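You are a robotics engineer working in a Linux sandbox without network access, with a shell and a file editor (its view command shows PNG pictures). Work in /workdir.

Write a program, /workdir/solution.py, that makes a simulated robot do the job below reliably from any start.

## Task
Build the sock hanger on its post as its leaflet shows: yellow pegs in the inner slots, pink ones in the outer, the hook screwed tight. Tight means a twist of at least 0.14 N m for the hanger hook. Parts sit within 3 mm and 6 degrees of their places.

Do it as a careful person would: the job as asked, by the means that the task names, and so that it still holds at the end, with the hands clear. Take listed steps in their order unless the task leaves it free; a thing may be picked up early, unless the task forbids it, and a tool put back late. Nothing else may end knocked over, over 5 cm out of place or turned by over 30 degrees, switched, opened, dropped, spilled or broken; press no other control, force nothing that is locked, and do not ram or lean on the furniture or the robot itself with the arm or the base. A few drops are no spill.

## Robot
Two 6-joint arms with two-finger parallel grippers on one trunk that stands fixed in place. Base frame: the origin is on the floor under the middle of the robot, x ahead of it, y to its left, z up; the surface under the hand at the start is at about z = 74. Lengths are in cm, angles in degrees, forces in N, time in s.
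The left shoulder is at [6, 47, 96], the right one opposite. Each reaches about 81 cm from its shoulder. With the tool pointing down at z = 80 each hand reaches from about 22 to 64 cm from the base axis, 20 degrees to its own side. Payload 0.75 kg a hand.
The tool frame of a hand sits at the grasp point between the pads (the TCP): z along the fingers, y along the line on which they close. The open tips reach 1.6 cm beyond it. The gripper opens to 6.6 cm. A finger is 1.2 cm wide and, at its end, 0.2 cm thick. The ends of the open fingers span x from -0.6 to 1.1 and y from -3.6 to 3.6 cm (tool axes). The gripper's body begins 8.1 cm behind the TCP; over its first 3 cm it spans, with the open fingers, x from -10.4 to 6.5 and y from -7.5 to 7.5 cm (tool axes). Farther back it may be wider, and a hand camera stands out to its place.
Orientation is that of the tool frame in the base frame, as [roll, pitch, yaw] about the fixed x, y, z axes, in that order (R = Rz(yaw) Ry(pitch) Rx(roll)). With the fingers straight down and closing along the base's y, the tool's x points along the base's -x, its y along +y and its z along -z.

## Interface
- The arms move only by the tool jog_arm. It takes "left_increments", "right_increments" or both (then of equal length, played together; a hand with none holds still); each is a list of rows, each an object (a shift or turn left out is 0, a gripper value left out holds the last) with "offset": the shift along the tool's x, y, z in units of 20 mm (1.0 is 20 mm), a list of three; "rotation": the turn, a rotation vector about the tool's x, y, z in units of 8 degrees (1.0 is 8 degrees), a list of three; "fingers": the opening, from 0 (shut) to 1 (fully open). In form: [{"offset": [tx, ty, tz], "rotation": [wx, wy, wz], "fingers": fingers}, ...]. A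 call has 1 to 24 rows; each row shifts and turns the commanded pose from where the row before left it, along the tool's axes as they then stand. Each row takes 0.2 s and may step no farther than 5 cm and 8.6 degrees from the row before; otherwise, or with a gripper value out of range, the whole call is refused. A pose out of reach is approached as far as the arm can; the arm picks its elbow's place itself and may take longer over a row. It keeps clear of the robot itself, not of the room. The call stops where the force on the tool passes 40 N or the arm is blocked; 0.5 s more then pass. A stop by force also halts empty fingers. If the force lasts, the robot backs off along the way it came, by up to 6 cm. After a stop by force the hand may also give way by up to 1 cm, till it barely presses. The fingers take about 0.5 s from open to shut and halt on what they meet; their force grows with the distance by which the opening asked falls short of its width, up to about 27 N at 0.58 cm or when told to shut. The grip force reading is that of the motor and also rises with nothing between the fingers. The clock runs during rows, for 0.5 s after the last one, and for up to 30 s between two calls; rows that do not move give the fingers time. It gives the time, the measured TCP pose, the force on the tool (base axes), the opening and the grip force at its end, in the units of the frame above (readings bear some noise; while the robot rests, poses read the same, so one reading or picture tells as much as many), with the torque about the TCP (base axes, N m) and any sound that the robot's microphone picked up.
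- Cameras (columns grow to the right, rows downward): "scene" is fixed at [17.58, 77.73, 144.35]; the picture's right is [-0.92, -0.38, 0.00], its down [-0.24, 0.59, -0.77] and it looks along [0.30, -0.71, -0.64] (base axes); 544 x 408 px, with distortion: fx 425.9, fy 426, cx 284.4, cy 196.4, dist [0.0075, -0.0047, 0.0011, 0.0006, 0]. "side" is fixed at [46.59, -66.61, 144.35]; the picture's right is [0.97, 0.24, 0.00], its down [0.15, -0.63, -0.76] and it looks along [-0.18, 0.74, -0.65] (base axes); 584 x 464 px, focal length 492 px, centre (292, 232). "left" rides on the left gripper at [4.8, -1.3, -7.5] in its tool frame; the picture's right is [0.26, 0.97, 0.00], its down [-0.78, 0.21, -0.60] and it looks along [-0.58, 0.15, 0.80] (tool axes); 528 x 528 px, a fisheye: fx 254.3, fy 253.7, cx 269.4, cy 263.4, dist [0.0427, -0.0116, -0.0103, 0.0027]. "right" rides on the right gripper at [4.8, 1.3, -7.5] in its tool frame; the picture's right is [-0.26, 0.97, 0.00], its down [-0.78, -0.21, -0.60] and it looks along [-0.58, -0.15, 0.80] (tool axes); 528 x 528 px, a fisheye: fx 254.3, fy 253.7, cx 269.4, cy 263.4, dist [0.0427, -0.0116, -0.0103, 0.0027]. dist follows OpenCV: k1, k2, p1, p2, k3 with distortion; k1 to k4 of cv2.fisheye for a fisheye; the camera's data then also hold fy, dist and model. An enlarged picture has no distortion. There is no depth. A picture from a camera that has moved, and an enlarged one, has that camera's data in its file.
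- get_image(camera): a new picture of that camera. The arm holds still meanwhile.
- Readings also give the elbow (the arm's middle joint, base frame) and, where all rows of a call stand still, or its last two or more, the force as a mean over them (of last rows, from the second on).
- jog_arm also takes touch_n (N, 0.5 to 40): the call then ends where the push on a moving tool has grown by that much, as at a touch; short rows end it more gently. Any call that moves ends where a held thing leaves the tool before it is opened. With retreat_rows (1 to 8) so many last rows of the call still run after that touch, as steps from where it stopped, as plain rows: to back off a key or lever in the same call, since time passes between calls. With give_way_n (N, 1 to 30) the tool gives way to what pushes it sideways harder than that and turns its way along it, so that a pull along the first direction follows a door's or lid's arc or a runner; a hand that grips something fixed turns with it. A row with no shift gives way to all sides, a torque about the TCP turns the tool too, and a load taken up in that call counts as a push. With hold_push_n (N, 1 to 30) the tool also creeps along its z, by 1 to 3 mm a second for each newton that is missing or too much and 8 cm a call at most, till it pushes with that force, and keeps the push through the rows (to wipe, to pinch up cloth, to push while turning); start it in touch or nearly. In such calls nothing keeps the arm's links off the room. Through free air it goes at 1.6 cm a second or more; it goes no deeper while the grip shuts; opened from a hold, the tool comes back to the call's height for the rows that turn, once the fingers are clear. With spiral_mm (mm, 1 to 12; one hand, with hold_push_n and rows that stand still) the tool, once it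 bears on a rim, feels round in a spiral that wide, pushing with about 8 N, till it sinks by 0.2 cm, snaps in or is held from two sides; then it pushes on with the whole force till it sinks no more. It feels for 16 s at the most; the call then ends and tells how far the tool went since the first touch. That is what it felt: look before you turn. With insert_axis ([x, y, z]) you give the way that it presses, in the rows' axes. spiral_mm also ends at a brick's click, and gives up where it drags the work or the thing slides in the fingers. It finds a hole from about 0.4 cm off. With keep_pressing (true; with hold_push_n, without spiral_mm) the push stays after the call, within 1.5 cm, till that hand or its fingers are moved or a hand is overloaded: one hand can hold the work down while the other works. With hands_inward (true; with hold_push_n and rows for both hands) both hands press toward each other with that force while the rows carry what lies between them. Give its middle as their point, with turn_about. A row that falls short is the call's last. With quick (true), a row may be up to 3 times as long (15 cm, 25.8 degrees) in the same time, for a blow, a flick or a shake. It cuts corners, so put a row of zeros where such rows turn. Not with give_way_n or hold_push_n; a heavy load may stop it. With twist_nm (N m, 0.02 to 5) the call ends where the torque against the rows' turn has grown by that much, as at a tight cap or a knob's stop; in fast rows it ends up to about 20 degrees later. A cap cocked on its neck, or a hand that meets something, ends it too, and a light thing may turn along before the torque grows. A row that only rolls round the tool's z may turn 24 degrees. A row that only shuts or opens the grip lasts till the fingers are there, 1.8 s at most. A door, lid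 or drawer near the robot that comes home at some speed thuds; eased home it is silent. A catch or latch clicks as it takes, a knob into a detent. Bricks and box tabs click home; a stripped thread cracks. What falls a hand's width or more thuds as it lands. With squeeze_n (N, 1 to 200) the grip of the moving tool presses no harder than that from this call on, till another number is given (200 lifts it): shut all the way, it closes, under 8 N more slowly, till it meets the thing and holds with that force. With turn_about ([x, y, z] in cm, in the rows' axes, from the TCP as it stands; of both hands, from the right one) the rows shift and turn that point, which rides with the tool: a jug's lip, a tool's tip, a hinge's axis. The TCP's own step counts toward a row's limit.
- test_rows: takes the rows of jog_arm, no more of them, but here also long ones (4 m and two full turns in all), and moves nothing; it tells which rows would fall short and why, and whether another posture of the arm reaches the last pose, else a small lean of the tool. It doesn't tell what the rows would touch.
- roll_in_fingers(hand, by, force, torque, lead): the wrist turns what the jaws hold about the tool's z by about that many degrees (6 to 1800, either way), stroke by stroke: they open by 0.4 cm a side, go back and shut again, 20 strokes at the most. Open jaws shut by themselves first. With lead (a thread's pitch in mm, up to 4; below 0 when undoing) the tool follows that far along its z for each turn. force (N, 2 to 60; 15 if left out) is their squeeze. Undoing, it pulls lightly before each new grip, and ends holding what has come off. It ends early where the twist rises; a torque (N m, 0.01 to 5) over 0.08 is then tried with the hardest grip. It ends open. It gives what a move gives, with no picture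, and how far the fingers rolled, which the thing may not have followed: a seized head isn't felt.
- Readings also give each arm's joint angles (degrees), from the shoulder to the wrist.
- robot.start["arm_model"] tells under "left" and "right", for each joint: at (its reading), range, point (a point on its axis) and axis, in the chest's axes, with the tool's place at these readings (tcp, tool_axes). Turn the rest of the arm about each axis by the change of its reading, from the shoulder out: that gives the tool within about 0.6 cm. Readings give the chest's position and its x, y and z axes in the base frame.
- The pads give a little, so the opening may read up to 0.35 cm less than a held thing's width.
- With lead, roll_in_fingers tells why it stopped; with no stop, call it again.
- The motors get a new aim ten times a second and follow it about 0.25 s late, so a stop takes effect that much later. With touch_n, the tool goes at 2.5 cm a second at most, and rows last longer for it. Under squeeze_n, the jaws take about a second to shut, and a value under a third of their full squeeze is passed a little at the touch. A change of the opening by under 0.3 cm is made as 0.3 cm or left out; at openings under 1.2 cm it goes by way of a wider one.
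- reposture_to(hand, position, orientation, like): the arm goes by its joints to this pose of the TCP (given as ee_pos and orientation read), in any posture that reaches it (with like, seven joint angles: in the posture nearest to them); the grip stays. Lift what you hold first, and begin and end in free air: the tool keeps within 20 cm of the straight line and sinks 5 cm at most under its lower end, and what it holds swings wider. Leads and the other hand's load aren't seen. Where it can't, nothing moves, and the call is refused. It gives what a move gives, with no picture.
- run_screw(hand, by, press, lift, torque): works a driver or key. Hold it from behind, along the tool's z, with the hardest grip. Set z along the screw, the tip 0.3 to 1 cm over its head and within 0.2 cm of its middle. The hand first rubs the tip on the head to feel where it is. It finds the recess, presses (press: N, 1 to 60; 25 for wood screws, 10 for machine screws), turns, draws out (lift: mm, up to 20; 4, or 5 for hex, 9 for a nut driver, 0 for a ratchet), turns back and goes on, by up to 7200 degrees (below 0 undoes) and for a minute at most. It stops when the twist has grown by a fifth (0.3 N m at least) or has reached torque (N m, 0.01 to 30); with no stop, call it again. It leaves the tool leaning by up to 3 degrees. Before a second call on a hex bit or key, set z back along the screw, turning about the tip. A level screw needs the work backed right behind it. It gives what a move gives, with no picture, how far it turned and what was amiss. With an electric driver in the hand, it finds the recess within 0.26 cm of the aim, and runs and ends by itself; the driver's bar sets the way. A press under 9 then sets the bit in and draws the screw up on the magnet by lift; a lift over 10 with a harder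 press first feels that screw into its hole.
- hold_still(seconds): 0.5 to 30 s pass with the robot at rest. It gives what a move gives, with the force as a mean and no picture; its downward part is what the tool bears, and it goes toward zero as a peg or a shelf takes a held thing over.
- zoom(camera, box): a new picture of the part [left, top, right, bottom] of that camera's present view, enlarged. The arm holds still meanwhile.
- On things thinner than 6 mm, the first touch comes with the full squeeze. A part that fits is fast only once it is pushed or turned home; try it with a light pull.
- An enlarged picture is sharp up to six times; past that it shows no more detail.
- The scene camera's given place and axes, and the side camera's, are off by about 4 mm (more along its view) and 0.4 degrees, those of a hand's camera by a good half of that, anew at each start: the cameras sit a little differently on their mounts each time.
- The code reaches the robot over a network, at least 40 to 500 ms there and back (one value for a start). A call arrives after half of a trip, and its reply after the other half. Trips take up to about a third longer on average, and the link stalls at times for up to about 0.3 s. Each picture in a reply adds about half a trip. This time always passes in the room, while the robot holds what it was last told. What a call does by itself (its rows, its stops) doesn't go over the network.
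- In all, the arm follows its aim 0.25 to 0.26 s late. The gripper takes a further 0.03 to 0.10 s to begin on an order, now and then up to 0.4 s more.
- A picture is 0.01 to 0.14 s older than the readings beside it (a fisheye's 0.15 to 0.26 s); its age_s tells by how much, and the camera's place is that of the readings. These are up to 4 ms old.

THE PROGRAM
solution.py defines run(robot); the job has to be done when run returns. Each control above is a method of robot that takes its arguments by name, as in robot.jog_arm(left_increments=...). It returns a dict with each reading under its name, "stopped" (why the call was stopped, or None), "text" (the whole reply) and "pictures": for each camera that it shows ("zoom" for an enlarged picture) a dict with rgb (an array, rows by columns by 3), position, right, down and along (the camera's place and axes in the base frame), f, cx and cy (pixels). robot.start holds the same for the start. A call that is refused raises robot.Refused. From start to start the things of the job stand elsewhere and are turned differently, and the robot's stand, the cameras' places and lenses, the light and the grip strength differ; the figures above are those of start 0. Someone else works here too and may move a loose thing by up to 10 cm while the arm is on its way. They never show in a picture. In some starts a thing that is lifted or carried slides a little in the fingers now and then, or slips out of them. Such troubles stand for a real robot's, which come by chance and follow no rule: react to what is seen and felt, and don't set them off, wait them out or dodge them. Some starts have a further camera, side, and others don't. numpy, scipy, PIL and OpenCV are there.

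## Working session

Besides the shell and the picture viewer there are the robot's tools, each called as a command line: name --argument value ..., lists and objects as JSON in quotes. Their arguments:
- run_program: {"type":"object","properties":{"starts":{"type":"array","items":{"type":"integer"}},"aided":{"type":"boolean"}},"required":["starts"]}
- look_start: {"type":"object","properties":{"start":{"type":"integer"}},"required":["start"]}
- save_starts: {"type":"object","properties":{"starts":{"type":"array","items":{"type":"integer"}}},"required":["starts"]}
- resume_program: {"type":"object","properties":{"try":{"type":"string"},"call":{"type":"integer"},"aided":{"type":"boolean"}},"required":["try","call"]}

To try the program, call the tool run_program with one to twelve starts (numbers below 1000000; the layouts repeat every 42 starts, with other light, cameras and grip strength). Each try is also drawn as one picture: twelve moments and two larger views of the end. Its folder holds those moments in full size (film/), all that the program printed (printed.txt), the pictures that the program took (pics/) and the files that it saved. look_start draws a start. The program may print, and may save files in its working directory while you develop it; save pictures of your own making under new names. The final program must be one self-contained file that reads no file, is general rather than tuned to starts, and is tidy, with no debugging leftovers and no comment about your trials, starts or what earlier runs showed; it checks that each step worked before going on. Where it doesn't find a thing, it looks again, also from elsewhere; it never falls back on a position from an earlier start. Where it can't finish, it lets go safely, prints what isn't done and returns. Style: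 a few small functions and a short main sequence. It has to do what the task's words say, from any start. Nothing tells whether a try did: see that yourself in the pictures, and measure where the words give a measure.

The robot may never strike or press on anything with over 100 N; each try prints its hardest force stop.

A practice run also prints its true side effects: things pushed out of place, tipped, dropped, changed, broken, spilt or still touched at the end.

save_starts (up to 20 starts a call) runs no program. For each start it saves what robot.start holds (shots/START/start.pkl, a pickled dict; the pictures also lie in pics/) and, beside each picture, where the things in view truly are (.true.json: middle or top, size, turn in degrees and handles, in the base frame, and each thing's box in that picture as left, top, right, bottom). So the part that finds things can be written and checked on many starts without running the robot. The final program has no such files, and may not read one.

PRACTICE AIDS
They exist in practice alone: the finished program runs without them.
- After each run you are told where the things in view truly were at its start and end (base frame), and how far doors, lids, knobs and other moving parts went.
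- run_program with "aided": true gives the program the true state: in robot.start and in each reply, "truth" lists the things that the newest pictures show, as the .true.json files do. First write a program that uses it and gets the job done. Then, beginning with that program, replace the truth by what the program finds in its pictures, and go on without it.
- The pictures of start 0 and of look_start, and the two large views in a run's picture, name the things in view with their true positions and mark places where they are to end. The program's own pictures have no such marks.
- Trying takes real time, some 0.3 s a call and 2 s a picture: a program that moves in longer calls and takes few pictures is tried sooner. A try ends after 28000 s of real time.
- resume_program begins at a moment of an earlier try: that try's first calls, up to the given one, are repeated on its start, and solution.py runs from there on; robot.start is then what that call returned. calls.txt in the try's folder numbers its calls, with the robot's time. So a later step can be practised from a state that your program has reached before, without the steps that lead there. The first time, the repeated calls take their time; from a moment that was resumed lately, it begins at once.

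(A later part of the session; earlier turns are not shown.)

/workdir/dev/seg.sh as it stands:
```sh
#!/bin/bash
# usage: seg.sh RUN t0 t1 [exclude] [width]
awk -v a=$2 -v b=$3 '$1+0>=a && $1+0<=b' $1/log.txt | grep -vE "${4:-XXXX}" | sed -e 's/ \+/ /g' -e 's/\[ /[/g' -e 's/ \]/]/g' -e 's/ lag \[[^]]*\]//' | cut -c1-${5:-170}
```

```bash
cd /workdir && dev/seg.sh runs/032_start7 555 584 "locate ARM"| cut -c1-150;  dev/seg.sh runs/032_start7 650 702 "XX"| cut -c1-150 | head -50
```

```text
 555.1 r 7 q [52. 44. 59. -19. 55. 14.] p [48.17 -1.35 88.56] err [-0.05 -0.09 -0.45] F [-3.7, -5.4, 0.6] [-0.08, 0.12, -0.05] w 2.07 
 556.3 r 3 q [52. 45. 58. -19. 56. 14.] p [48.37 -1.15 88.98] err [0.14 0.11 -0.03] F [-4.1, -5.5, 0.1] [0.09, -0.1, 0.04] w 2.07 
 556.3 LOOK 144 right call 352
 556.3 locate HUB n 15 m 0.77 s 0.21 mid [50.7 0.42 84.65] moved [-0.37 -0.12 0.12] [-0.7 -1. -0.] 
 556.3 FIT past [-0.72 -0.44] h 0.49 rot [13. 9. 0.2] F [-4.1, -5.5, 0.1] goal [50.71 0.42 84.55] [1.1 0.2 -0.]
 558.1 r 3 q [52. 44. 60. -19. 55. 15.] p [48.06 -1.52 88.6] err [0.03 -0.18 -0.59] F [4.7, 5.2, -3.2] [-0.04, 0.03, -0.03] w 2.07 
 559.3 r 3 q [52. 44. 60. -19. 56. 15.] p [47.94 -1.55 88.71] err [-0.1 -0.21 -0.47] F [0.8, 0.8, -2.5] [0.1, -0.09, 0.03] w 2.07 
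 559.3 LOOK 145 right call 355
 559.3 locate HUB n 15 m 0.75 s 0.19 mid [50.73 0.45 84.6] moved [-0.34 -0.09 0.07] [-0.6 -1. -0.] 
 559.3 FIT past [-0.04 -0.44] h 0.29 rot [13.4 8.2 0.1] F [0.8, 0.8, -2.5] goal [50.73 0.45 84.5] [1.1 0.3 -0.]
 561.0 r 3 q [52. 44. 59. -19. 56. 15.] p [48.04 -1.42 88.95] err [-0.03 -0.11 -0.17] F [1.3, 0.8, -1.5] [-0.09, 0.04, -0.05] w 2.07 
 562.2 r 3 q [52. 44. 59. -19. 55. 14.] p [47.99 -1.19 89.03] err [-0.08 0.13 -0.09] F [0.0, 1.3, -1.0] [0.08, 0.03, 0.01] w 2.07 
 562.2 LOOK 146 right call 358
 562.2 locate HUB n 15 m 0.75 s 0.23 mid [50.76 0.43 84.56] moved [-0.32 -0.11 0.04] [-0.7 -1.2 -0.] 
 562.2 FIT past [-0.37 -0.17] h 0.64 rot [12.6 8.8 0.2] F [0.0, 1.3, -1.0] goal [50.76 0.43 84.46] [1.4 0.4 -0.]
 564.2 r 4 q [52. 44. 61. -20. 53. 16.] p [48.16 -1.23 88.44] err [0.07 0.11 0.49] F [0.9, 0.5, 1.4] [-0.07, 0.06, -0.04] w 2.07 
 566.4 r 8 q [53. 43. 63. -21. 52. 17.] p [47.37 -1.42 88.12] err [0.34 -0.09 0.2] F [6.5, 8.3, -1.3] [0.0, 0.03, -0.03] w 2.07 
 566.4 LOOK 147 right call 361
 566.4 locate HUB n 15 m 0.71 s 0.22 mid [50.72 0.32 84.35] moved [-0.35 -0.22 -0.17] [-0.7 -1.8 -0.] 
 566.4 FIT past [0.07 0.15] h 0.05 rot [12.8 9.5 0.1] F [6.5, 8.3, -1.3] goal [50.72 0.32 84.25] [1.7 0.8 -0.]
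 571.0 r 17 q [48. 50. 46. -2. 67. 4.] p [48.54 -1.22 88.42] err [0.17 0.44 1.6] F [-6.8, -6.5, 7.1] [0.07, -0.07, -0.01] w 2.07 
 571.0 LOOK 148 right call 363
 571.0 locate HUB n 15 m 0.74 s 0.24 mid [50.87 0.26 84.52] moved [-0.21 -0.28 -0.01] [0. -0.6 -0.] 
 571.0 FIT past [-0.27 0.52] h 0.07 rot [1.1 1.6 0.1] F [-6.8, -6.5, 7.1] goal [50.87 0.26 84.42] [0.4 0.5 -0.]
 571.0 STEP enter False cpu 2.7
 573.4 r 6 q [52. 44. 60. -18. 55. 14.] p [48.14 -1.31 89.13] err [-0.11 0.24 0.1] F [5.3, 6.4, -0.8] [-0.07, 0.09, -0.02] w 2.07 
 574.6 r 3 q [52. 43. 60. -18. 54. 14.] p [48.15 -1.38 89.04] err [-0.1 0.18 0.01] F [4.5, 6.1, -1.1] [-0.08, 0.07, -0.09] w 2.07 
 574.6 LOOK 149 right call 366
 574.6 locate HUB n 15 m 0.73 s 0.22 mid [50.78 0.46 84.6] moved [-0.3 -0.08 0.08] [-0.8 -0.9 -0.] 
 574.6 FIT past [-0.34 -0.37] h 0.59 rot [12.1 9.3 0.] F [4.5, 6.1, -1.1] goal [50.78 0.46 84.5] [1.2 0.1 -0.]
 576.7 r 4 q [52. 44. 60. -19. 54. 15.] p [48.18 -1.44 88.21] err [0.04 -0.13 0.22] F [-3.7, -5.4, 1.5] [0.04, 0.01, 0.02] w 2.07 
 578.9 r 8 q [53. 43. 63. -20. 53. 17.] p [47.38 -1.45 88.09] err [0.31 -0.16 0.11] F [6.4, 7.8, -1.6] [-0.03, 0.03, -0.03] w 2.07 
 578.9 LOOK 150 right call 369
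 578.9 locate HUB n 15 m 0.69 s 0.22 mid [50.7 0.29 84.33] moved [-0.37 -0.26 -0.19] [-0.4 -1.9 -0.1] 
 578.9 FIT past [0.07 0.15] h 0.03 rot [12.6 8.9 -0.1] F [6.4, 7.8, -1.6] goal [50.7 0.28 84.23] [1.6 1.1 -0.1]
 583.5 r 17 q [47. 49. 48. -2. 65. 4.] p [48.57 -1.43 88.41] err [0.22 0.28 1.61] F [-6.0, -6.2, 6.8] [0.06, -0.02, -0.03] w 2.07 
 583.5 LOOK 151 right call 371
 583.5 locate HUB n 15 m 0.75 s 0.24 mid [50.89 0.26 84.5] moved [-0.18 -0.28 -0.02] [0.1 -0.7 0.] 
 583.5 FIT past [-0.16 0.35] h 0.06 rot [1.1 1.9 -0.1] F [-6.0, -6.2, 6.8] goal [50.89 0.26 84.4] [0.4 0.5 0.]
 583.5 STEP enter False cpu 1.7
 655.3 l 24 q [-60. 45. 42. 22. 57. -15.] p [44.78 -7.91 99.05] err [-0.22 -0.08 0.5] F [-3.3, 6.4, -1.2] [0.08, 0.12, 0.07] w 2.07 
 656.7 l 4 q [-53. 40. 63. 22. 40. -15.] p [49. -2.09 92.76] err [0.2 0.26 -0.12] F [4.5, -5.2, -1.4] [0.04, 0.07, 0.04] w 2.07 
 658.0 l 4 q [-50. 40. 65. 21. 38. -12.] p [50.89 -0.53 91.95] err [0.2 0.16 0.36] F [0.2, 0.2, 1.1] [0.15, 0.03, 0.03] w 2.07 
 658.0 LOOK 164 left call 420
 658.0 locate ARM n 15 m 0.71 s 0.89 mid [55.51 -4.78 90.08] moved [-0.05 -0.05 -0.47] [3.5 3.3 -0.3] 
 658.0 locate HUB n 15 m 0.75 s 0.44 mid [50.68 0.36 84.58] moved [-0.39 -0.18 0.06] [-1.6 -2.4 0.3] 
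 658.0 FIT past [0.81 -0.46] h 3.47 rot [12.4 -1.6 -1.2] F [0.2, 0.2, 1.1] goal [50.68 0.36 84.48] [0.6 -2.8 0.3]
 660.6 l 6 q [-51. 41. 72. 35. 25. -28.] p [51.51 -1.09 89.73] err [0.16 0.08 0.48] F [0.9, 0.3, 1.2] [0.06, 0.07, 0.06] w 2.07 
 661.8 l 3 q [-51. 41. 72. 36. 24. -29.] p [51.43 -1.08 89.3] err [0.09 0.09 0.05] F [-0.5, 0.0, 1.5] [0.07, 0.06, 0.06] w 2.07 
 661.8 LOOK 165 left call 423
 661.8 locate ARM n 27 m 0.65 s 0.87 mid [56.19 -5.41 88.3] moved [-0.07 -0.05 0.03] [0. 0.1 -0.] 
 661.8 locate HUB n 15 m 0.74 s 0.38 mid [50.69 0.37 84.58] moved [-0.38 -0.17 0.06] [-1.8 -2.4 0.4] 
 661.8 FIT past [-0.35 -0.43] h 0.76 rot [12.8 -9. -0.] F [-0.5, 0.0, 1.5] goal [50.69 0.37 84.48] [0.5 -3. 0.4]
 667.5 l 4 q [-51. 43. 72. 38. 23. -32.] p [51.45 -1.16 88.18] err [0.04 0.03 0.08] F [-1.2, 0.6, 2.1] [0.06, 0.07, 0.04] w 2.07 
 669.6 l 8 q [-51. 41. 75. 42. 22. -35.] p [50.94 -1.05 88.29] err [0.59 0.12 0.24] F [9.2, -9.2, -2.5] [-0.14, -0.14, 0.02] w 2.07 
 669.6 LOOK 166 left call 426
 669.6 locate ARM n 27 m 0.65 s 0.88 mid [55.65 -5.34 87.4] moved [-0.13 -0. 0.03] [-0.2 0.1 -0.1] 
 669.6 locate HUB n 15 m 0.67 s 0.36 mid [50.57 0.47 84.59] moved [-0.5 -0.07 0.07] [-2.6 -3.4 0.3] 
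 669.6 FIT past [-0.09 -0.11] h -0.30 rot [12.7 -8.8 -0.] F [9.2, -9.2, -2.5] goal [50.58 0.47 84.49] [0.6 -4.3 0.3]
 675.3 l 4 q [-52. 41. 76. 47. 21. -40.] p [50.3 -1.33 88.31] err [0.15 0.03 0.2] F [3.6, -4.9, 0.2] [0.1, -0.01, 0.08] w 2.07 
 675.3 LOOK 167 left call 428
 675.3 locate ARM n 27 m 0.65 s 0.78 mid [54.99 -5.65 87.55] moved [-0.1 -0.06 0.08] [-0.2 0.2 -0.3] 
 675.3 locate HUB n 15 m 0.67 s 0.31 mid [50.75 0.24 84.53] moved [-0.32 -0.3 0.01] [-0.1 -1.2 0.1] 
 675.3 FIT past [0.41 0.49] h -0.10 rot [12.7 -12.9 0.4] F [3.6, -4.9, 0.2] goal [50.75 0.24 84.43] [0.8 -0.9 0.1]
 675.3 STEP enter False cpu 9.4
 677.9 l 5 q [-51. 43. 68. 33. 28. -24.] p [51.56 -1.46 89.17] err [-0.02 0.03 0.05] F [-3.0, 5.0, 0.3] [-0.04, -0.01, -0.06] w 2.07 
 677.9 LOOK 168 left call 430
 677.9 locate ARM n 15 m 0.68 s 0.88 mid [56.28 -5.76 87.93] moved [-0.01 -0.11 -0.] [0.1 0.1 -0.] 
 677.9 locate HUB n 15 m 0.73 s 0.38 mid [50.66 0.37 84.58] moved [-0.42 -0.18 0.06] [-1.9 -2.5 0.3] 
 677.9 FIT past [-0.57 -0.35] h 0.63 rot [13.5 -6.9 -0.4] F [-3.0, 5.0, 0.3] goal [50.66 0.36 84.48] [0.5 -3.1 0.3]
 679.9 l 4 q [-51. 43. 72. 39. 23. -32.] p [51.35 -1.28 88.07] err [-0.03 -0.07 -0.02] F [3.7, -5.4, -1.3] [0.07, 0.03, 0.05] w 2.07 
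 682.1 l 8 q [-51. 42. 74. 42. 23. -35.] p [50.92 -1.02 88.32] err [0.6 0.18 0.27] F [9.6, -10.2, -2.6] [-0.15, -0.17, 0.07] w 2.07 
 682.1 LOOK 169 left call 433
 682.1 locate ARM n 27 m 0.65 s 0.84 mid [55.67 -5.32 87.37] moved [-0.11 -0.05 0.01] [-0.2 -0. -0.1] 
 682.1 locate HUB n 15 m 0.68 s 0.35 mid [50.55 0.5 84.58] moved [-0.52 -0.05 0.05] [-2.7 -3.4 0.5] 
 682.1 FIT past [-0.08 -0.12] h -0.26 rot [12.7 -8.5 0.1] F [9.6, -10.2, -2.6] goal [50.56 0.49 84.48] [0.6 -4.3 0.5]
 686.1 l 4 q [-52. 41. 75. 46. 22. -40.] p [50.82 -1.02 88.35] err [0.7 0.31 0.26] F [7.2, -6.8, -0.1] [-0.02, -0.04, 0.06] w 2.07 
 686.1 LOOK 170 left call 435
 686.1 locate ARM n 15 m 0.66 s 0.83 mid [55.48 -5.36 87.59] moved [-0.21 -0.14 0.07] [-0.2 -0. -0.3] 
 686.1 locate HUB n 15 m 0.37 s 0.28 mid [51.13 0.36 84.2] moved [0.06 -0.18 -0.32] [-0.1 0.4 0.] REJECTED
 686.1 FIT past [-0.08 -0.06] h -0.23 rot [12.9 -9.6 0.5] F [7.2, -6.8, -0.1] goal [50.56 0.49 84.48] [0.6 -4.3 0.5]
 690.7 l 17 q [-47. 44. 64. 3. 32. -3.] p [51.54 -1.37 88.3] err [-0.07 -0.46 1.08] F [-3.1, 2.2, 5.6] [-0.05, 0.08, -0.03] w 2.07 
 690.7 LOOK 171 left call 437
 690.7 locate ARM n 15 m 0.67 s 0.86 mid [55.87 -5.88 86.5] moved [-0.04 -0.09 0.03] [-0.1 0.1 -0.1] 
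 690.7 locate HUB n 15 m 0.66 s 0.34 mid [50.88 0.19 84.54] moved [-0.2 -0.35 0.02] [0.8 0.4 0.1] 
 690.7 FIT past [0.16 0.57] h -0.08 rot [0.1 -6.2 0.] F [-3.1, 2.2, 5.6] goal [50.88 0.19 84.44] [0.3 0.8 0.1]
 690.7 STEP enter False cpu 4.3
 693.0 l 5 q [-51. 44. 66. 28. 31. -20.] p [51.68 -1.64 88.9] err [-0.1 -0.06 -0.2] F [3.5, -4.5, -2.0] [-0.1, 0.0, -0.05] w 2.07 
 694.2 l 3 q [-51. 44. 65. 28. 31. -19.] p [51.67 -1.6 88.9] err [-0.11 -0.02 -0.2] F [2.5, -2.7, -2.6] [-0.03, -0.07, -0.05] w 2.07 
 694.2 LOOK 172 left call 440
```

```bash
cd /workdir && ls && wc -l src/* && cat src/10_geometry.py src/20_parts.py src/30_vision.py
```

```text
a.png
b.png
build.py
dev
mont.py
old
pics
runs
shots
solution.py
src
start0
summ.py
  171 src/10_geometry.py
  100 src/20_parts.py
  195 src/30_vision.py
   38 src/40_kinematics.py
  130 src/50_hand.py
   76 src/60_scene.py
  158 src/70_finding.py
  101 src/75_survey.py
  102 src/78_fitting.py
  162 src/80_planning.py
  110 src/85_skills.py
   64 src/90_job.py
 1407 total
import copy
import functools
import heapq
import itertools

import cv2
import numpy as np
from scipy.optimize import least_squares
from scipy.spatial import ConvexHull
from scipy.spatial.transform import Rotation

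# ---------------------------------------------------------------- geometry (cm, degrees, 4 x 4 poses)

X, Y, Z = np.eye(3)
inv = np.linalg.inv
norm = np.linalg.norm


def unit(v):
    return v / np.maximum(norm(v, axis=-1, keepdims=True), 1e-9)


def soft(value, low, high):
    return np.clip((value - low) / (high - low), 0, 1)


def shift(v):
    pose = np.tile(np.eye(4), np.shape(v)[:-1] + (1, 1))
    pose[..., :3, 3] = v
    return pose


def turn(rotvec):
    pose = shift(0 * rotvec)
    matrices = Rotation.from_rotvec(np.reshape(rotvec, (-1, 3)), degrees=True).as_matrix()
    pose[..., :3, :3] = matrices.reshape(pose.shape[:-2] + (3, 3))
    return pose


def frame(origin, y, z):
    """The pose at origin with this z axis and, as nearly as can be, this y axis."""
    z = unit(np.asarray(z, float))
    x = unit(np.cross(y, z))
    pose = shift(origin)
    pose[:3, :3] = np.column_stack([x, np.cross(z, x), z])
    return pose


def apply(pose, points):
    return points @ pose[:3, :3].T + pose[:3, 3]


def rotvec(pose):
    return Rotation.from_matrix(pose[:3, :3]).as_rotvec(degrees=True)


def angle(a, b):
    return np.degrees(np.arccos(np.clip(unit(a) @ unit(b), -1, 1)))


def gap(a, b):
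    """Distance and angle between two poses."""
    return norm(a[:3, 3] - b[:3, 3]), norm(rotvec(inv(a) @ b))


def blend(a, b, share):
    pose = a @ turn(share * rotvec(inv(a) @ b))
    pose[:3, 3] = a[:3, 3] + share * (b[:3, 3] - a[:3, 3])
    return pose


def box(xs, ys, zs):
    return np.array(list(itertools.product(xs, ys, zs)), float)


def ring(radius, z, count=36):
    a = np.arange(count) * 2 * np.pi / count
    return np.column_stack([radius * np.cos(a), radius * np.sin(a), np.full(count, z)])


def cylinder(radius, low, high, count=24):
    return np.vstack([ring(radius, low, count), ring(radius, high, count)])


def rect(xs, ys, z):
    return box(xs, ys, [z])[[0, 1, 3, 2]]


def loop(points, radius=0.0):
    return [(a, b, radius) for a, b in zip(points, np.roll(points, -1, 0))]


def prism(low, high, radius=0.0):
    return loop(low, radius) + loop(high, radius) + [(a, b, radius) for a, b in zip(low, high)]


class Solids:
    """Convex bodies, each given by its corners. rim holds points along their edges, about grain apart."""

    def __init__(self, bodies, grain=0.5):
        self.corners = [np.asarray(b, float) for b in bodies]
        hulls = [ConvexHull(b) for b in self.corners]
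        planes = [np.unique(hull.equations.round(5), axis=0) for hull in hulls]
        self.first = np.cumsum([0] + [len(p) for p in planes[:-1]])
        self.planes = np.vstack(planes).astype(np.float32)
        self.extent = np.vstack(self.corners)
        self.low, self.high = self.extent.min(0), self.extent.max(0)
        self.middle = (self.low + self.high) / 2
        self.size = norm(self.extent - self.middle, axis=1).max()
        lines = [np.linspace(a, b, 2 + int(norm(b - a) / grain))
                 for hull in hulls for face in hull.simplices for a, b, _ in loop(hull.points[face])]
        points = np.vstack([self.extent] + lines)
        self.rim = points[np.unique((points / grain).round(), axis=0, return_index=True)[1]]

    def heights(self, points):
        return points.astype(np.float32) @ self.planes[:, :3].T + self.planes[:, 3]

    def distance(self, points):
        """How far each point lies outside (negative: inside)."""
        return np.maximum.reduceat(self.heights(points), self.first, axis=-1).min(-1)

    def nearest(self, points, most):
        """The least distance of these points, or most if that is less."""
        points = points[((points > self.low - most) & (points < self.high + most)).all(1)]
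        return min(most, self.distance(points).min()) if len(points) else most

    def cut(self, points, eye, grow=0.0):
        """Whether a body lies on the line from each point to the eye."""
        near, far = self.heights(points) - grow, self.heights(eye) - grow
        with np.errstate(divide='ignore', invalid='ignore'):
            t = near / (near - far)
        enter = np.where(near > 0, np.where(far > 0, 2, t), 0)
        leave = np.where((near <= 0) & (far > 0), t, 1)
        return (np.maximum.reduceat(enter, self.first, axis=1)
                < np.minimum.reduceat(leave, self.first, axis=1)).any(1)


class Shape(Solids):
    """A part: its bodies, its colour, and points on its edges (round ones have a radius)."""

    def __init__(self, colour, bodies, edges, spacing=0.14):
        super().__init__(bodies)
        self.colour = colour
        samples = []
        for a, b, radius in edges:
            count = max(1, round(norm(b - a) / spacing))
            for share in (np.arange(count) + 0.5) / count:
                for r in {radius, -radius}:
                    samples.append([*(a + share * (b - a)), *unit(b - a), r])
        samples = np.array(samples)
        self.points, self.tangents, self.radii = samples[:, :3], samples[:, 3:6], samples[:, 6:]

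    def outline(self, eye):
        """The edge points that an eye (in the part's frame) sees, with their tangents."""
        points = self.points + self.radii * unit(np.cross(self.tangents, eye - self.points))
        seen = ~self.cut(points, eye, -0.012)
        return points[seen], self.tangents[seen]


def clearance(bodies, obstacles, most):
    """The least distance between two lists of (solids, pose), or most if that is less."""
    for other, place in obstacles:
        back = inv(place)
        for solids, pose in bodies:
            pose = back @ pose
            middle = apply(pose, solids.middle)
            if norm(middle - np.clip(middle, other.low, other.high)) < solids.size + most:
                most = solids.nearest(apply(inv(pose), other.rim), other.nearest(apply(pose, solids.rim), most))
                if most <= 0:
                    return most
    return most
# ---------------------------------------------------------------- the parts, the board and the gripper

SLOTS = {'yellow': 7.8, 'pink': 13.2}  # the slots' distances from the hub's axis
ARM_TOP = 1.0
TIP = np.array([0.33, 0, 1.6])  # between the fingers' ends, in the tool frame
CAMERA = np.array([4.8, 0, -7.5])  # about where it rides
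WIDE_OPEN = 6.6


def hub_shape():
    """Origin: the middle of the top face. The sockets lie on the x and y axes."""
    edges = loop(ring(3.6, 0, 72)) + loop(ring(3.6, -2.2, 72)) + [(-2.2 * Z, 0 * Z, 3.6), (Z, 2.3 * Z, 0.4)]
    for k in range(4):
        edges += loop(apply(turn(90 * k * Z), rect((1.27, 2.93), (-0.53, 0.53), 0)))
    return Shape('teal', [cylinder(3.6, -2.2, 0), cylinder(0.4, 0, 2.4, 12)], edges)


def arm_shape():
    """In the hub's frame, as it sits in the socket on the x axis."""
    (a0, a1), (b0, b1) = [(r - 0.83, r + 0.83) for r in SLOTS.values()]
    length, width, slot, height = (1.3, 15.0), (-1.1, 1.1), (-0.57, 0.57), (0, ARM_TOP)
    tenon = ((1.3, 2.9), (-0.5, 0.5), (-2.0, 0))
    bodies = [box(length, ys, height) for ys in ((-1.1, -0.57), (0.57, 1.1))] + [box(*tenon[:2], (-2.0, ARM_TOP))]
    bodies += [box(xs, width, height) for xs in ((1.3, a0), (a1, b0), (b1, 15.0))]
    edges = []
    for xs, ys, zs in ((length, width, height), tenon, ((a0, a1), slot, height), ((b0, b1), slot, height)):
        edges += prism(rect(xs, ys, zs[0]), rect(xs, ys, zs[1]))
    return Shape('white', bodies, edges)


def peg_shape(colour):
    """Origin: under the middle of the head."""
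    core, bevel = ((-0.95, 0.95), (-0.53, 0.53), (0.15, 1.05)), 0.15
    outward = unit(np.array([v for v in itertools.product((-1.0, 0, 1), repeat=3) if any(v)]))
    head = (box(*core)[:, None] + bevel * outward).reshape(-1, 3)
    neck, knee, tip = [rect((-x, x), (-0.5, 0.5), z) for x, z in ((0.75, 0), (0.75, -4.8), (0.33, -5.8))]
    edges = prism(*[rect(*core[:2], z) for z in core[2]], bevel) + loop(neck) + loop(tip)
    edges += [(a, b, 0) for a, b in zip([*neck, *knee], [*knee, *tip])]
    return Shape(colour, [head, np.vstack([neck, knee, tip])], edges, 0.1)


def hook_shape():
    """Origin: under the middle of the disc. The wire lies in the x-z plane."""
    sweep = np.radians(np.linspace(235, -20, 9))
    wire = np.vstack([3.25 * Z, 4.8 * Z, 7.62 * Z + 2.2 * np.column_stack([np.cos(sweep), 0 * sweep, np.sin(sweep)])])
    foot, shoulder, neck = [ring(radius, z, 12) for radius, z in ((1.4, 0.6), (1.4, 2.55), (0.5, 3.25))]
    bodies = [cylinder(2.8, 0, 0.6), np.vstack([foot, shoulder, neck])]
    edges = loop(ring(2.8, 0, 48)) + loop(ring(2.8, 0.6, 48)) + loop(foot)
    edges += [(0 * Z, 0.6 * Z, 2.8), (0.6 * Z, 2.55 * Z, 1.38)]
    for a, b in zip(wire, wire[1:]):
        bodies.append(apply(frame(a, Y, b - a), cylinder(0.38, 0, norm(b - a), 8)))
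        edges.append((a, b, 0.38))
    return Shape('teal', bodies, edges)


HUB, ARM, HOOK = hub_shape(), arm_shape(), hook_shape()
PEGS = {colour: peg_shape(colour) for colour in SLOTS}
NAMES = {ARM: 'arm', HOOK: 'hook', **{shape: colour + ' peg' for colour, shape in PEGS.items()}}

# The board's frame: its origin is the hub's, x points away from the robot and y along the board.
BOARD_TOP, TABLE_TOP, RACK_TOP = -9.6, -10.5, -3.2
BOARD_X, BOARD_Y, RACK_X = (-16.3, 17.3), (-41, 41), (-0.5, 7.5)
GROUND = Solids([box((-60, 60), (-80, 80), (TABLE_TOP - 9, TABLE_TOP)),
                 box(BOARD_X, BOARD_Y, (TABLE_TOP - 9, BOARD_TOP))], 200)
POST = Solids([apply(turn(45 * Z), box((-2.3, 2.3), (-2.3, 2.3), (BOARD_TOP, -2.2)))], 0.8)
RACKS = Solids([box((x - 1.25, x + 1.25), (-38.7, -18.4), (RACK_TOP - 1, RACK_TOP)) for x in RACK_X]
               + [box((x - 1.25, x + 1.25), ys, (BOARD_TOP, RACK_TOP)) for x in RACK_X
                  for ys in ((-38.7, -37.7), (-19.4, -18.4))], 0.8)
RESTS = Solids([box((x - 1.6, x + 1.6), (y - 0.4, y + 0.4), (BOARD_TOP, BOARD_TOP + 2.4))
                for x in (-10.8, -3.8, 3.2, 10.2) for y in (26.3, 32.8)], 0.8)
LEAFLET = Solids([np.vstack([box((17.8, 42), (-27, 28), [TABLE_TOP]), box((37, 42), (-27, 28), [17])])], 3)
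STAND = Solids([box((-40, 18), (-65, 65), (0, 84))], 200)  # what the robot stands on, in the base frame


def blade(opening, side):
    """A finger's end and its section 4.7 cm farther back."""
    sections = (((-0.17, 0.84), (0, 0.146), 1.6), ((-2.02, 1.71), (0.55, 2.45), -3.1))
    return [(rect(*section) + opening / 2 * Y) * [1, side, 1] for section in sections]


@functools.cache
def fingers(opening):
    bodies, edges = [], []
    for side in (-1, 1):
        tip, middle = blade(opening, side)
        ys = side * (opening / 2 + np.array([0.7, 2.85]))
        knuckle = np.vstack([middle, box((-2.8, 2.9), ys, (-4.1, -5.3)), box((-2.1, 2.1), ys, [-7.7])])
        bodies += [np.vstack([tip, middle]), knuckle]
        edges += loop(tip) + [(a, a + 0.7 * (b - a), 0) for a, b in zip(tip, middle)]
    return Shape('grey', bodies, edges, 0.1)


RAIL = Solids([box((-2.2, 2.2), (-7.6, 7.6), (-10.3, -7.7))], 1.0)
HOUSING = Solids([box((2, 6.7), (-2.4, 2.4), (-10.3, -7.0)), box((-4.2, 2.5), (-2.5, 2.5), (-14, -8.3)),
                  box((-10.5, -4), (-2.8, 2.8), (-14.6, -10)), cylinder(4.2, -24, -14, 8)], 1.0)
LIMBS = Solids([box((-3, 9), (-5, 5), (0, 33))], 3), Solids([cylinder(3.8, -3, 30, 8)], 3)


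def gripper(pose, opening):
    return [(fingers(round(opening, 1)), pose), (RAIL, pose), (HOUSING, pose)]
# ---------------------------------------------------------------- pictures and fitting parts to them


class View:
    """One picture with its camera. pose is the camera's place in the base frame, as read."""

    def __init__(self, picture):
        self.pose = shift(picture['position'])
        self.pose[:3, :3] = Rotation.from_matrix(
            np.column_stack([picture[k] for k in ('right', 'down', 'along')])).as_matrix()
        self.focal = np.array([picture['f'], picture.get('fy', picture['f'])])
        self.centre = np.array([picture['cx'], picture['cy']]) - 0.5
        self.fisheye = picture['dist'] if picture.get('model') == 'fisheye' else None
        self.rgb = picture['rgb']
        self.image = cv2.GaussianBlur(self.rgb.astype(np.float32), (0, 0), 0.8) + 12
        self.masks = {}
        self.screens = []

    def bend(self, theta):
        return theta * np.polyval([*self.fisheye[::-1], 1], theta ** 2)

    def project(self, points):
        """Pixels of points given in the camera's frame."""
        flat = points[..., :2]
        if self.fisheye is None:
            return flat / np.maximum(points[..., 2:], 0.1) * self.focal + self.centre
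        theta = np.arctan2(norm(flat, axis=-1, keepdims=True), points[..., 2:])
        return unit(flat) * self.bend(np.minimum(theta, 1.4)) * self.focal + self.centre

    def rays(self, pixels):
        flat = (pixels - self.centre) / self.focal
        if self.fisheye is None:
            return unit(np.concatenate([flat, np.ones_like(flat[..., :1])], -1))
        table = np.linspace(0, 1.4, 200)
        theta = np.interp(norm(flat, axis=-1, keepdims=True), self.bend(table), table)
        return np.concatenate([unit(flat) * np.sin(theta), np.cos(theta)], -1)

    def inside(self, pixels, margin=2):
        return ((pixels > margin) & (pixels < np.array(self.rgb.shape[1::-1]) - 1 - margin)).all(-1)

    def sees(self, points):
        return (self.inside(self.project(points)) & (points[:, 2] > 0)).any()

    def hidden(self):
        """The pixels that fingers and known parts cover."""
        covered = np.zeros(self.rgb.shape[:2], np.uint8)
        for solids, place, _ in self.screens:
            if isinstance(solids, Shape):
                covered |= silhouette(self, solids, place)
        return covered

    def mask(self, colour):
        """How well each pixel matches a part's colour, from 0 to 1."""
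        if colour not in self.masks:
            r, g, b = np.moveaxis(np.log(self.image), 2, 0)
            self.masks[colour] = {
                'teal': lambda: soft(np.minimum(g, b + 0.05) - r, 0.2, 0.42),
                'yellow': lambda: soft(g - b, 0.62, 0.95) * soft(r - g, 0.65, 0.45),
                'pink': lambda: soft(r - g, 0.22, 0.36) * soft(b - g, -0.12, 0.02),
                'white': lambda: soft(r - b, 0.42, 0.24) * soft(g - r, 0.12, 0.04) * soft(r - g, 0.3, 0.2)
                * soft(g, 4.1, 4.5),
                'grey': lambda: soft(r - b, 0.42, 0.24) * soft(g - r, 0.12, 0.04),
            }[colour]().astype(np.float32)
        return self.masks[colour]


def sample(image, pixels):
    return cv2.remap(image, pixels.astype(np.float32), None, cv2.INTER_LINEAR, borderMode=cv2.BORDER_REPLICATE)


def nudge(pose, pivot, step):
    """Shift a pose by step[:3] and turn it by step[3:] about a point, all in its own frame."""
    return pose @ shift(pivot + step[:3]) @ turn(step[3:]) @ shift(-pivot)


class EdgeScan:
    """Edge strength across a part's outline, for a part at a pose in the camera's frame."""

    def __init__(self, view, shape, pose, span, most=420):
        eye = inv(pose)[:3, 3]
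        points, tangents = shape.outline(eye)
        total = len(points)
        keep = view.inside(view.project(apply(pose, points))) & (norm(np.cross(tangents, unit(eye - points)), axis=1) > 0.2)
        for solids, place, grow in view.screens:
            keep &= ~solids.cut(apply(inv(place) @ pose, points), inv(place)[:3, 3], grow)
        self.share = keep.sum() / max(total, 1)
        keep = np.flatnonzero(keep)[::max(1, int(np.ceil(keep.sum() / most)))]
        self.view, self.points, tangents = view, points[keep], tangents[keep]
        if len(keep) < 12:
            self.share = 0
            return
        self.pixels = view.project(apply(pose, self.points))
        along = unit(view.project(apply(pose, self.points + 0.01 * tangents)) - self.pixels)
        self.across = along[:, ::-1] * [-1, 1]
        self.steps = np.arange(-span - 1, span + 2)
        line = self.pixels[:, None] + self.steps[:, None] * self.across[:, None]
        tone = sum(sample(view.image, line + k * along[:, None]) for k in (-1.5, 0, 1.5)) / 3
        slope = norm(np.gradient(tone, axis=1), axis=2)
        strength = slope ** 2 / (slope ** 2 + (0.03 * tone.mean(2)) ** 2)
        strength *= (slope / (cv2.dilate(slope, np.ones((1, 5))) + 1e-6)) ** 4
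        self.inner = True
        for side in (-1, 1):
            beyond = apply(inv(pose), 200 * view.rays(self.pixels + 2 * side * self.across))
            solid = shape.cut(beyond, eye)
            match = sample(view.mask(shape.colour), line + 2.5 * side * self.across[:, None])
            strength *= np.where(solid[:, None], 0.35 + 0.65 * match, 1 - 0.6 * match)
            self.inner &= solid
        self.strength = strength * view.inside(line, 1)

    def offsets(self, pose):
        return ((self.view.project(apply(pose, self.points)) - self.pixels) * self.across).sum(1)

    def pull(self, pose, width):
        """For each point: how far off the likeliest edge lies, and how sure that is."""
        apart = self.steps - self.offsets(pose)[:, None]
        weight = self.strength * np.exp(-0.5 * (apart / width) ** 2)
        total = weight.sum(1)
        return (weight * apart).sum(1) / (total + 1e-9), total / (total + 0.25) * (~self.inner | (width < 5))


class Fit:
    """A part's pose in the camera's frame, the share of its outline in view and how much of that matches."""

    def __init__(self, pose, share=0.0, match=0.0, info=None):
        self.pose, self.share, self.match, self.info = pose, share, match, info


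def fit(view, shape, guess, slack=(0.5, 4.0), span=12, axes=np.eye(3), start=None):
    """Draw a part's outline, from the guess or from another start, onto the edges within span pixels.

    slack: how far (cm, degrees) the guess may be off, along and about these axes of the part's frame."""
    pose, basis = guess if start is None else start, np.kron(np.eye(2), axes)
    stiffness = basis / np.concatenate([np.broadcast_to(s, 3) for s in slack]) ** 2.0 @ basis.T
    probes = [nudge(np.eye(4), shape.middle, 0.01 * e) for e in np.eye(6)]
    widths = [w for w in (24, 16, 11, 8, 5.5, 4, 2.8, 2, 1.4, 1.2) if w <= span / 2]
    for k, width in enumerate(widths):
        if k % 2 == 0:
            scan = EdgeScan(view, shape, pose, int(2.5 * width + 2))
            if not scan.share:
                return Fit(pose)
            slopes = np.column_stack([scan.offsets(pose @ probe) / 0.01 for probe in probes])
        for _ in range(4):
            miss, sure = scan.pull(pose, width)
            weighted = slopes.T * sure / (width + 1) ** 2 / 2
            away = inv(pose) @ guess
            back = np.concatenate([apply(away, shape.middle) - shape.middle, rotvec(away)])
            info = weighted @ slopes
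            pose = nudge(pose, shape.middle, 1.3 * np.linalg.solve(info + stiffness, weighted @ miss + stiffness @ back))
    miss, sure = scan.pull(pose, 1.0)
    return Fit(pose, scan.share, np.average(sure * (abs(miss) < 0.8), weights=1 - 0.7 * scan.inner),
               info / 100 + stiffness)


def match_outlines(view, shape, poses, reach):
    """Slide the silhouette of each pose (all about one point) by up to reach over the part's colour.

    Gives the best score and its pose."""
    middle = apply(poses[0], shape.middle)
    facing = frame(0 * Z, Y, middle)
    cell = shape.size / 32
    focal, half, slide = norm(middle) / cell, 42, int(reach / cell) + 1
    axis = np.arange(-half - slide, half + slide + 1) / focal
    rays = apply(facing, np.dstack([*np.meshgrid(axis, axis), np.ones((len(axis),) * 2)]))
    pixels = view.project(rays)
    known = view.inside(pixels, 0) & (rays[..., 2] > 0.1)
    known &= sample(view.hidden(), pixels) == 0
    patch = np.where(known, 2 * sample(view.mask(shape.colour), pixels) - 1, -0.1).astype(np.float32)
    away = norm(np.dstack(np.mgrid[-slide:slide + 1, -slide:slide + 1]), axis=2) / slide
    found = []
    for pose in poses:
        stencil = np.zeros((2 * half + 1,) * 2, np.uint8)
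        local = inv(facing) @ pose
        for body in shape.corners:
            p = apply(local, body)
            corners = ((p[:, :2] / np.maximum(p[:, 2:], 0.1) * focal + half) * 8).astype(np.int32)
            cv2.fillConvexPoly(stencil, cv2.convexHull(corners), 1, shift=3)
        halo = cv2.dilate(stencil, np.ones((9, 9), np.uint8)) - stencil
        scores = cv2.matchTemplate(patch, (stencil - 0.5 * halo).astype(np.float32), cv2.TM_CCORR)
        scores -= 0.5 * halo.sum() + 0.05 * stencil.sum() * away ** 2
        row, col = np.unravel_index(scores.argmax(), scores.shape)
        moved = unit(apply(facing, np.array([col - slide, row - slide, focal]))) * norm(middle)
        found.append((scores[row, col] * cell ** 2, shift(moved - middle) @ pose))
    return max(found, key=lambda f: f[0])


def silhouette(view, solids, pose):
    """The pixels that bodies at this pose in the camera's frame cover."""
    covered = np.zeros(view.rgb.shape[:2], np.uint8)
    for body in solids.corners:
        points = apply(pose, body)
        points = (points[:, None] + np.linspace(0, 1, 9)[:, None, None, None] * (points - points[:, None])).reshape(-1, 3)
        points = points[points[:, 2] > 0.5]
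        if len(points):
            cv2.fillConvexPoly(covered, cv2.convexHull(np.clip(view.project(points), -3e4, 3e4).astype(np.int32)), 1)
    return covered
```

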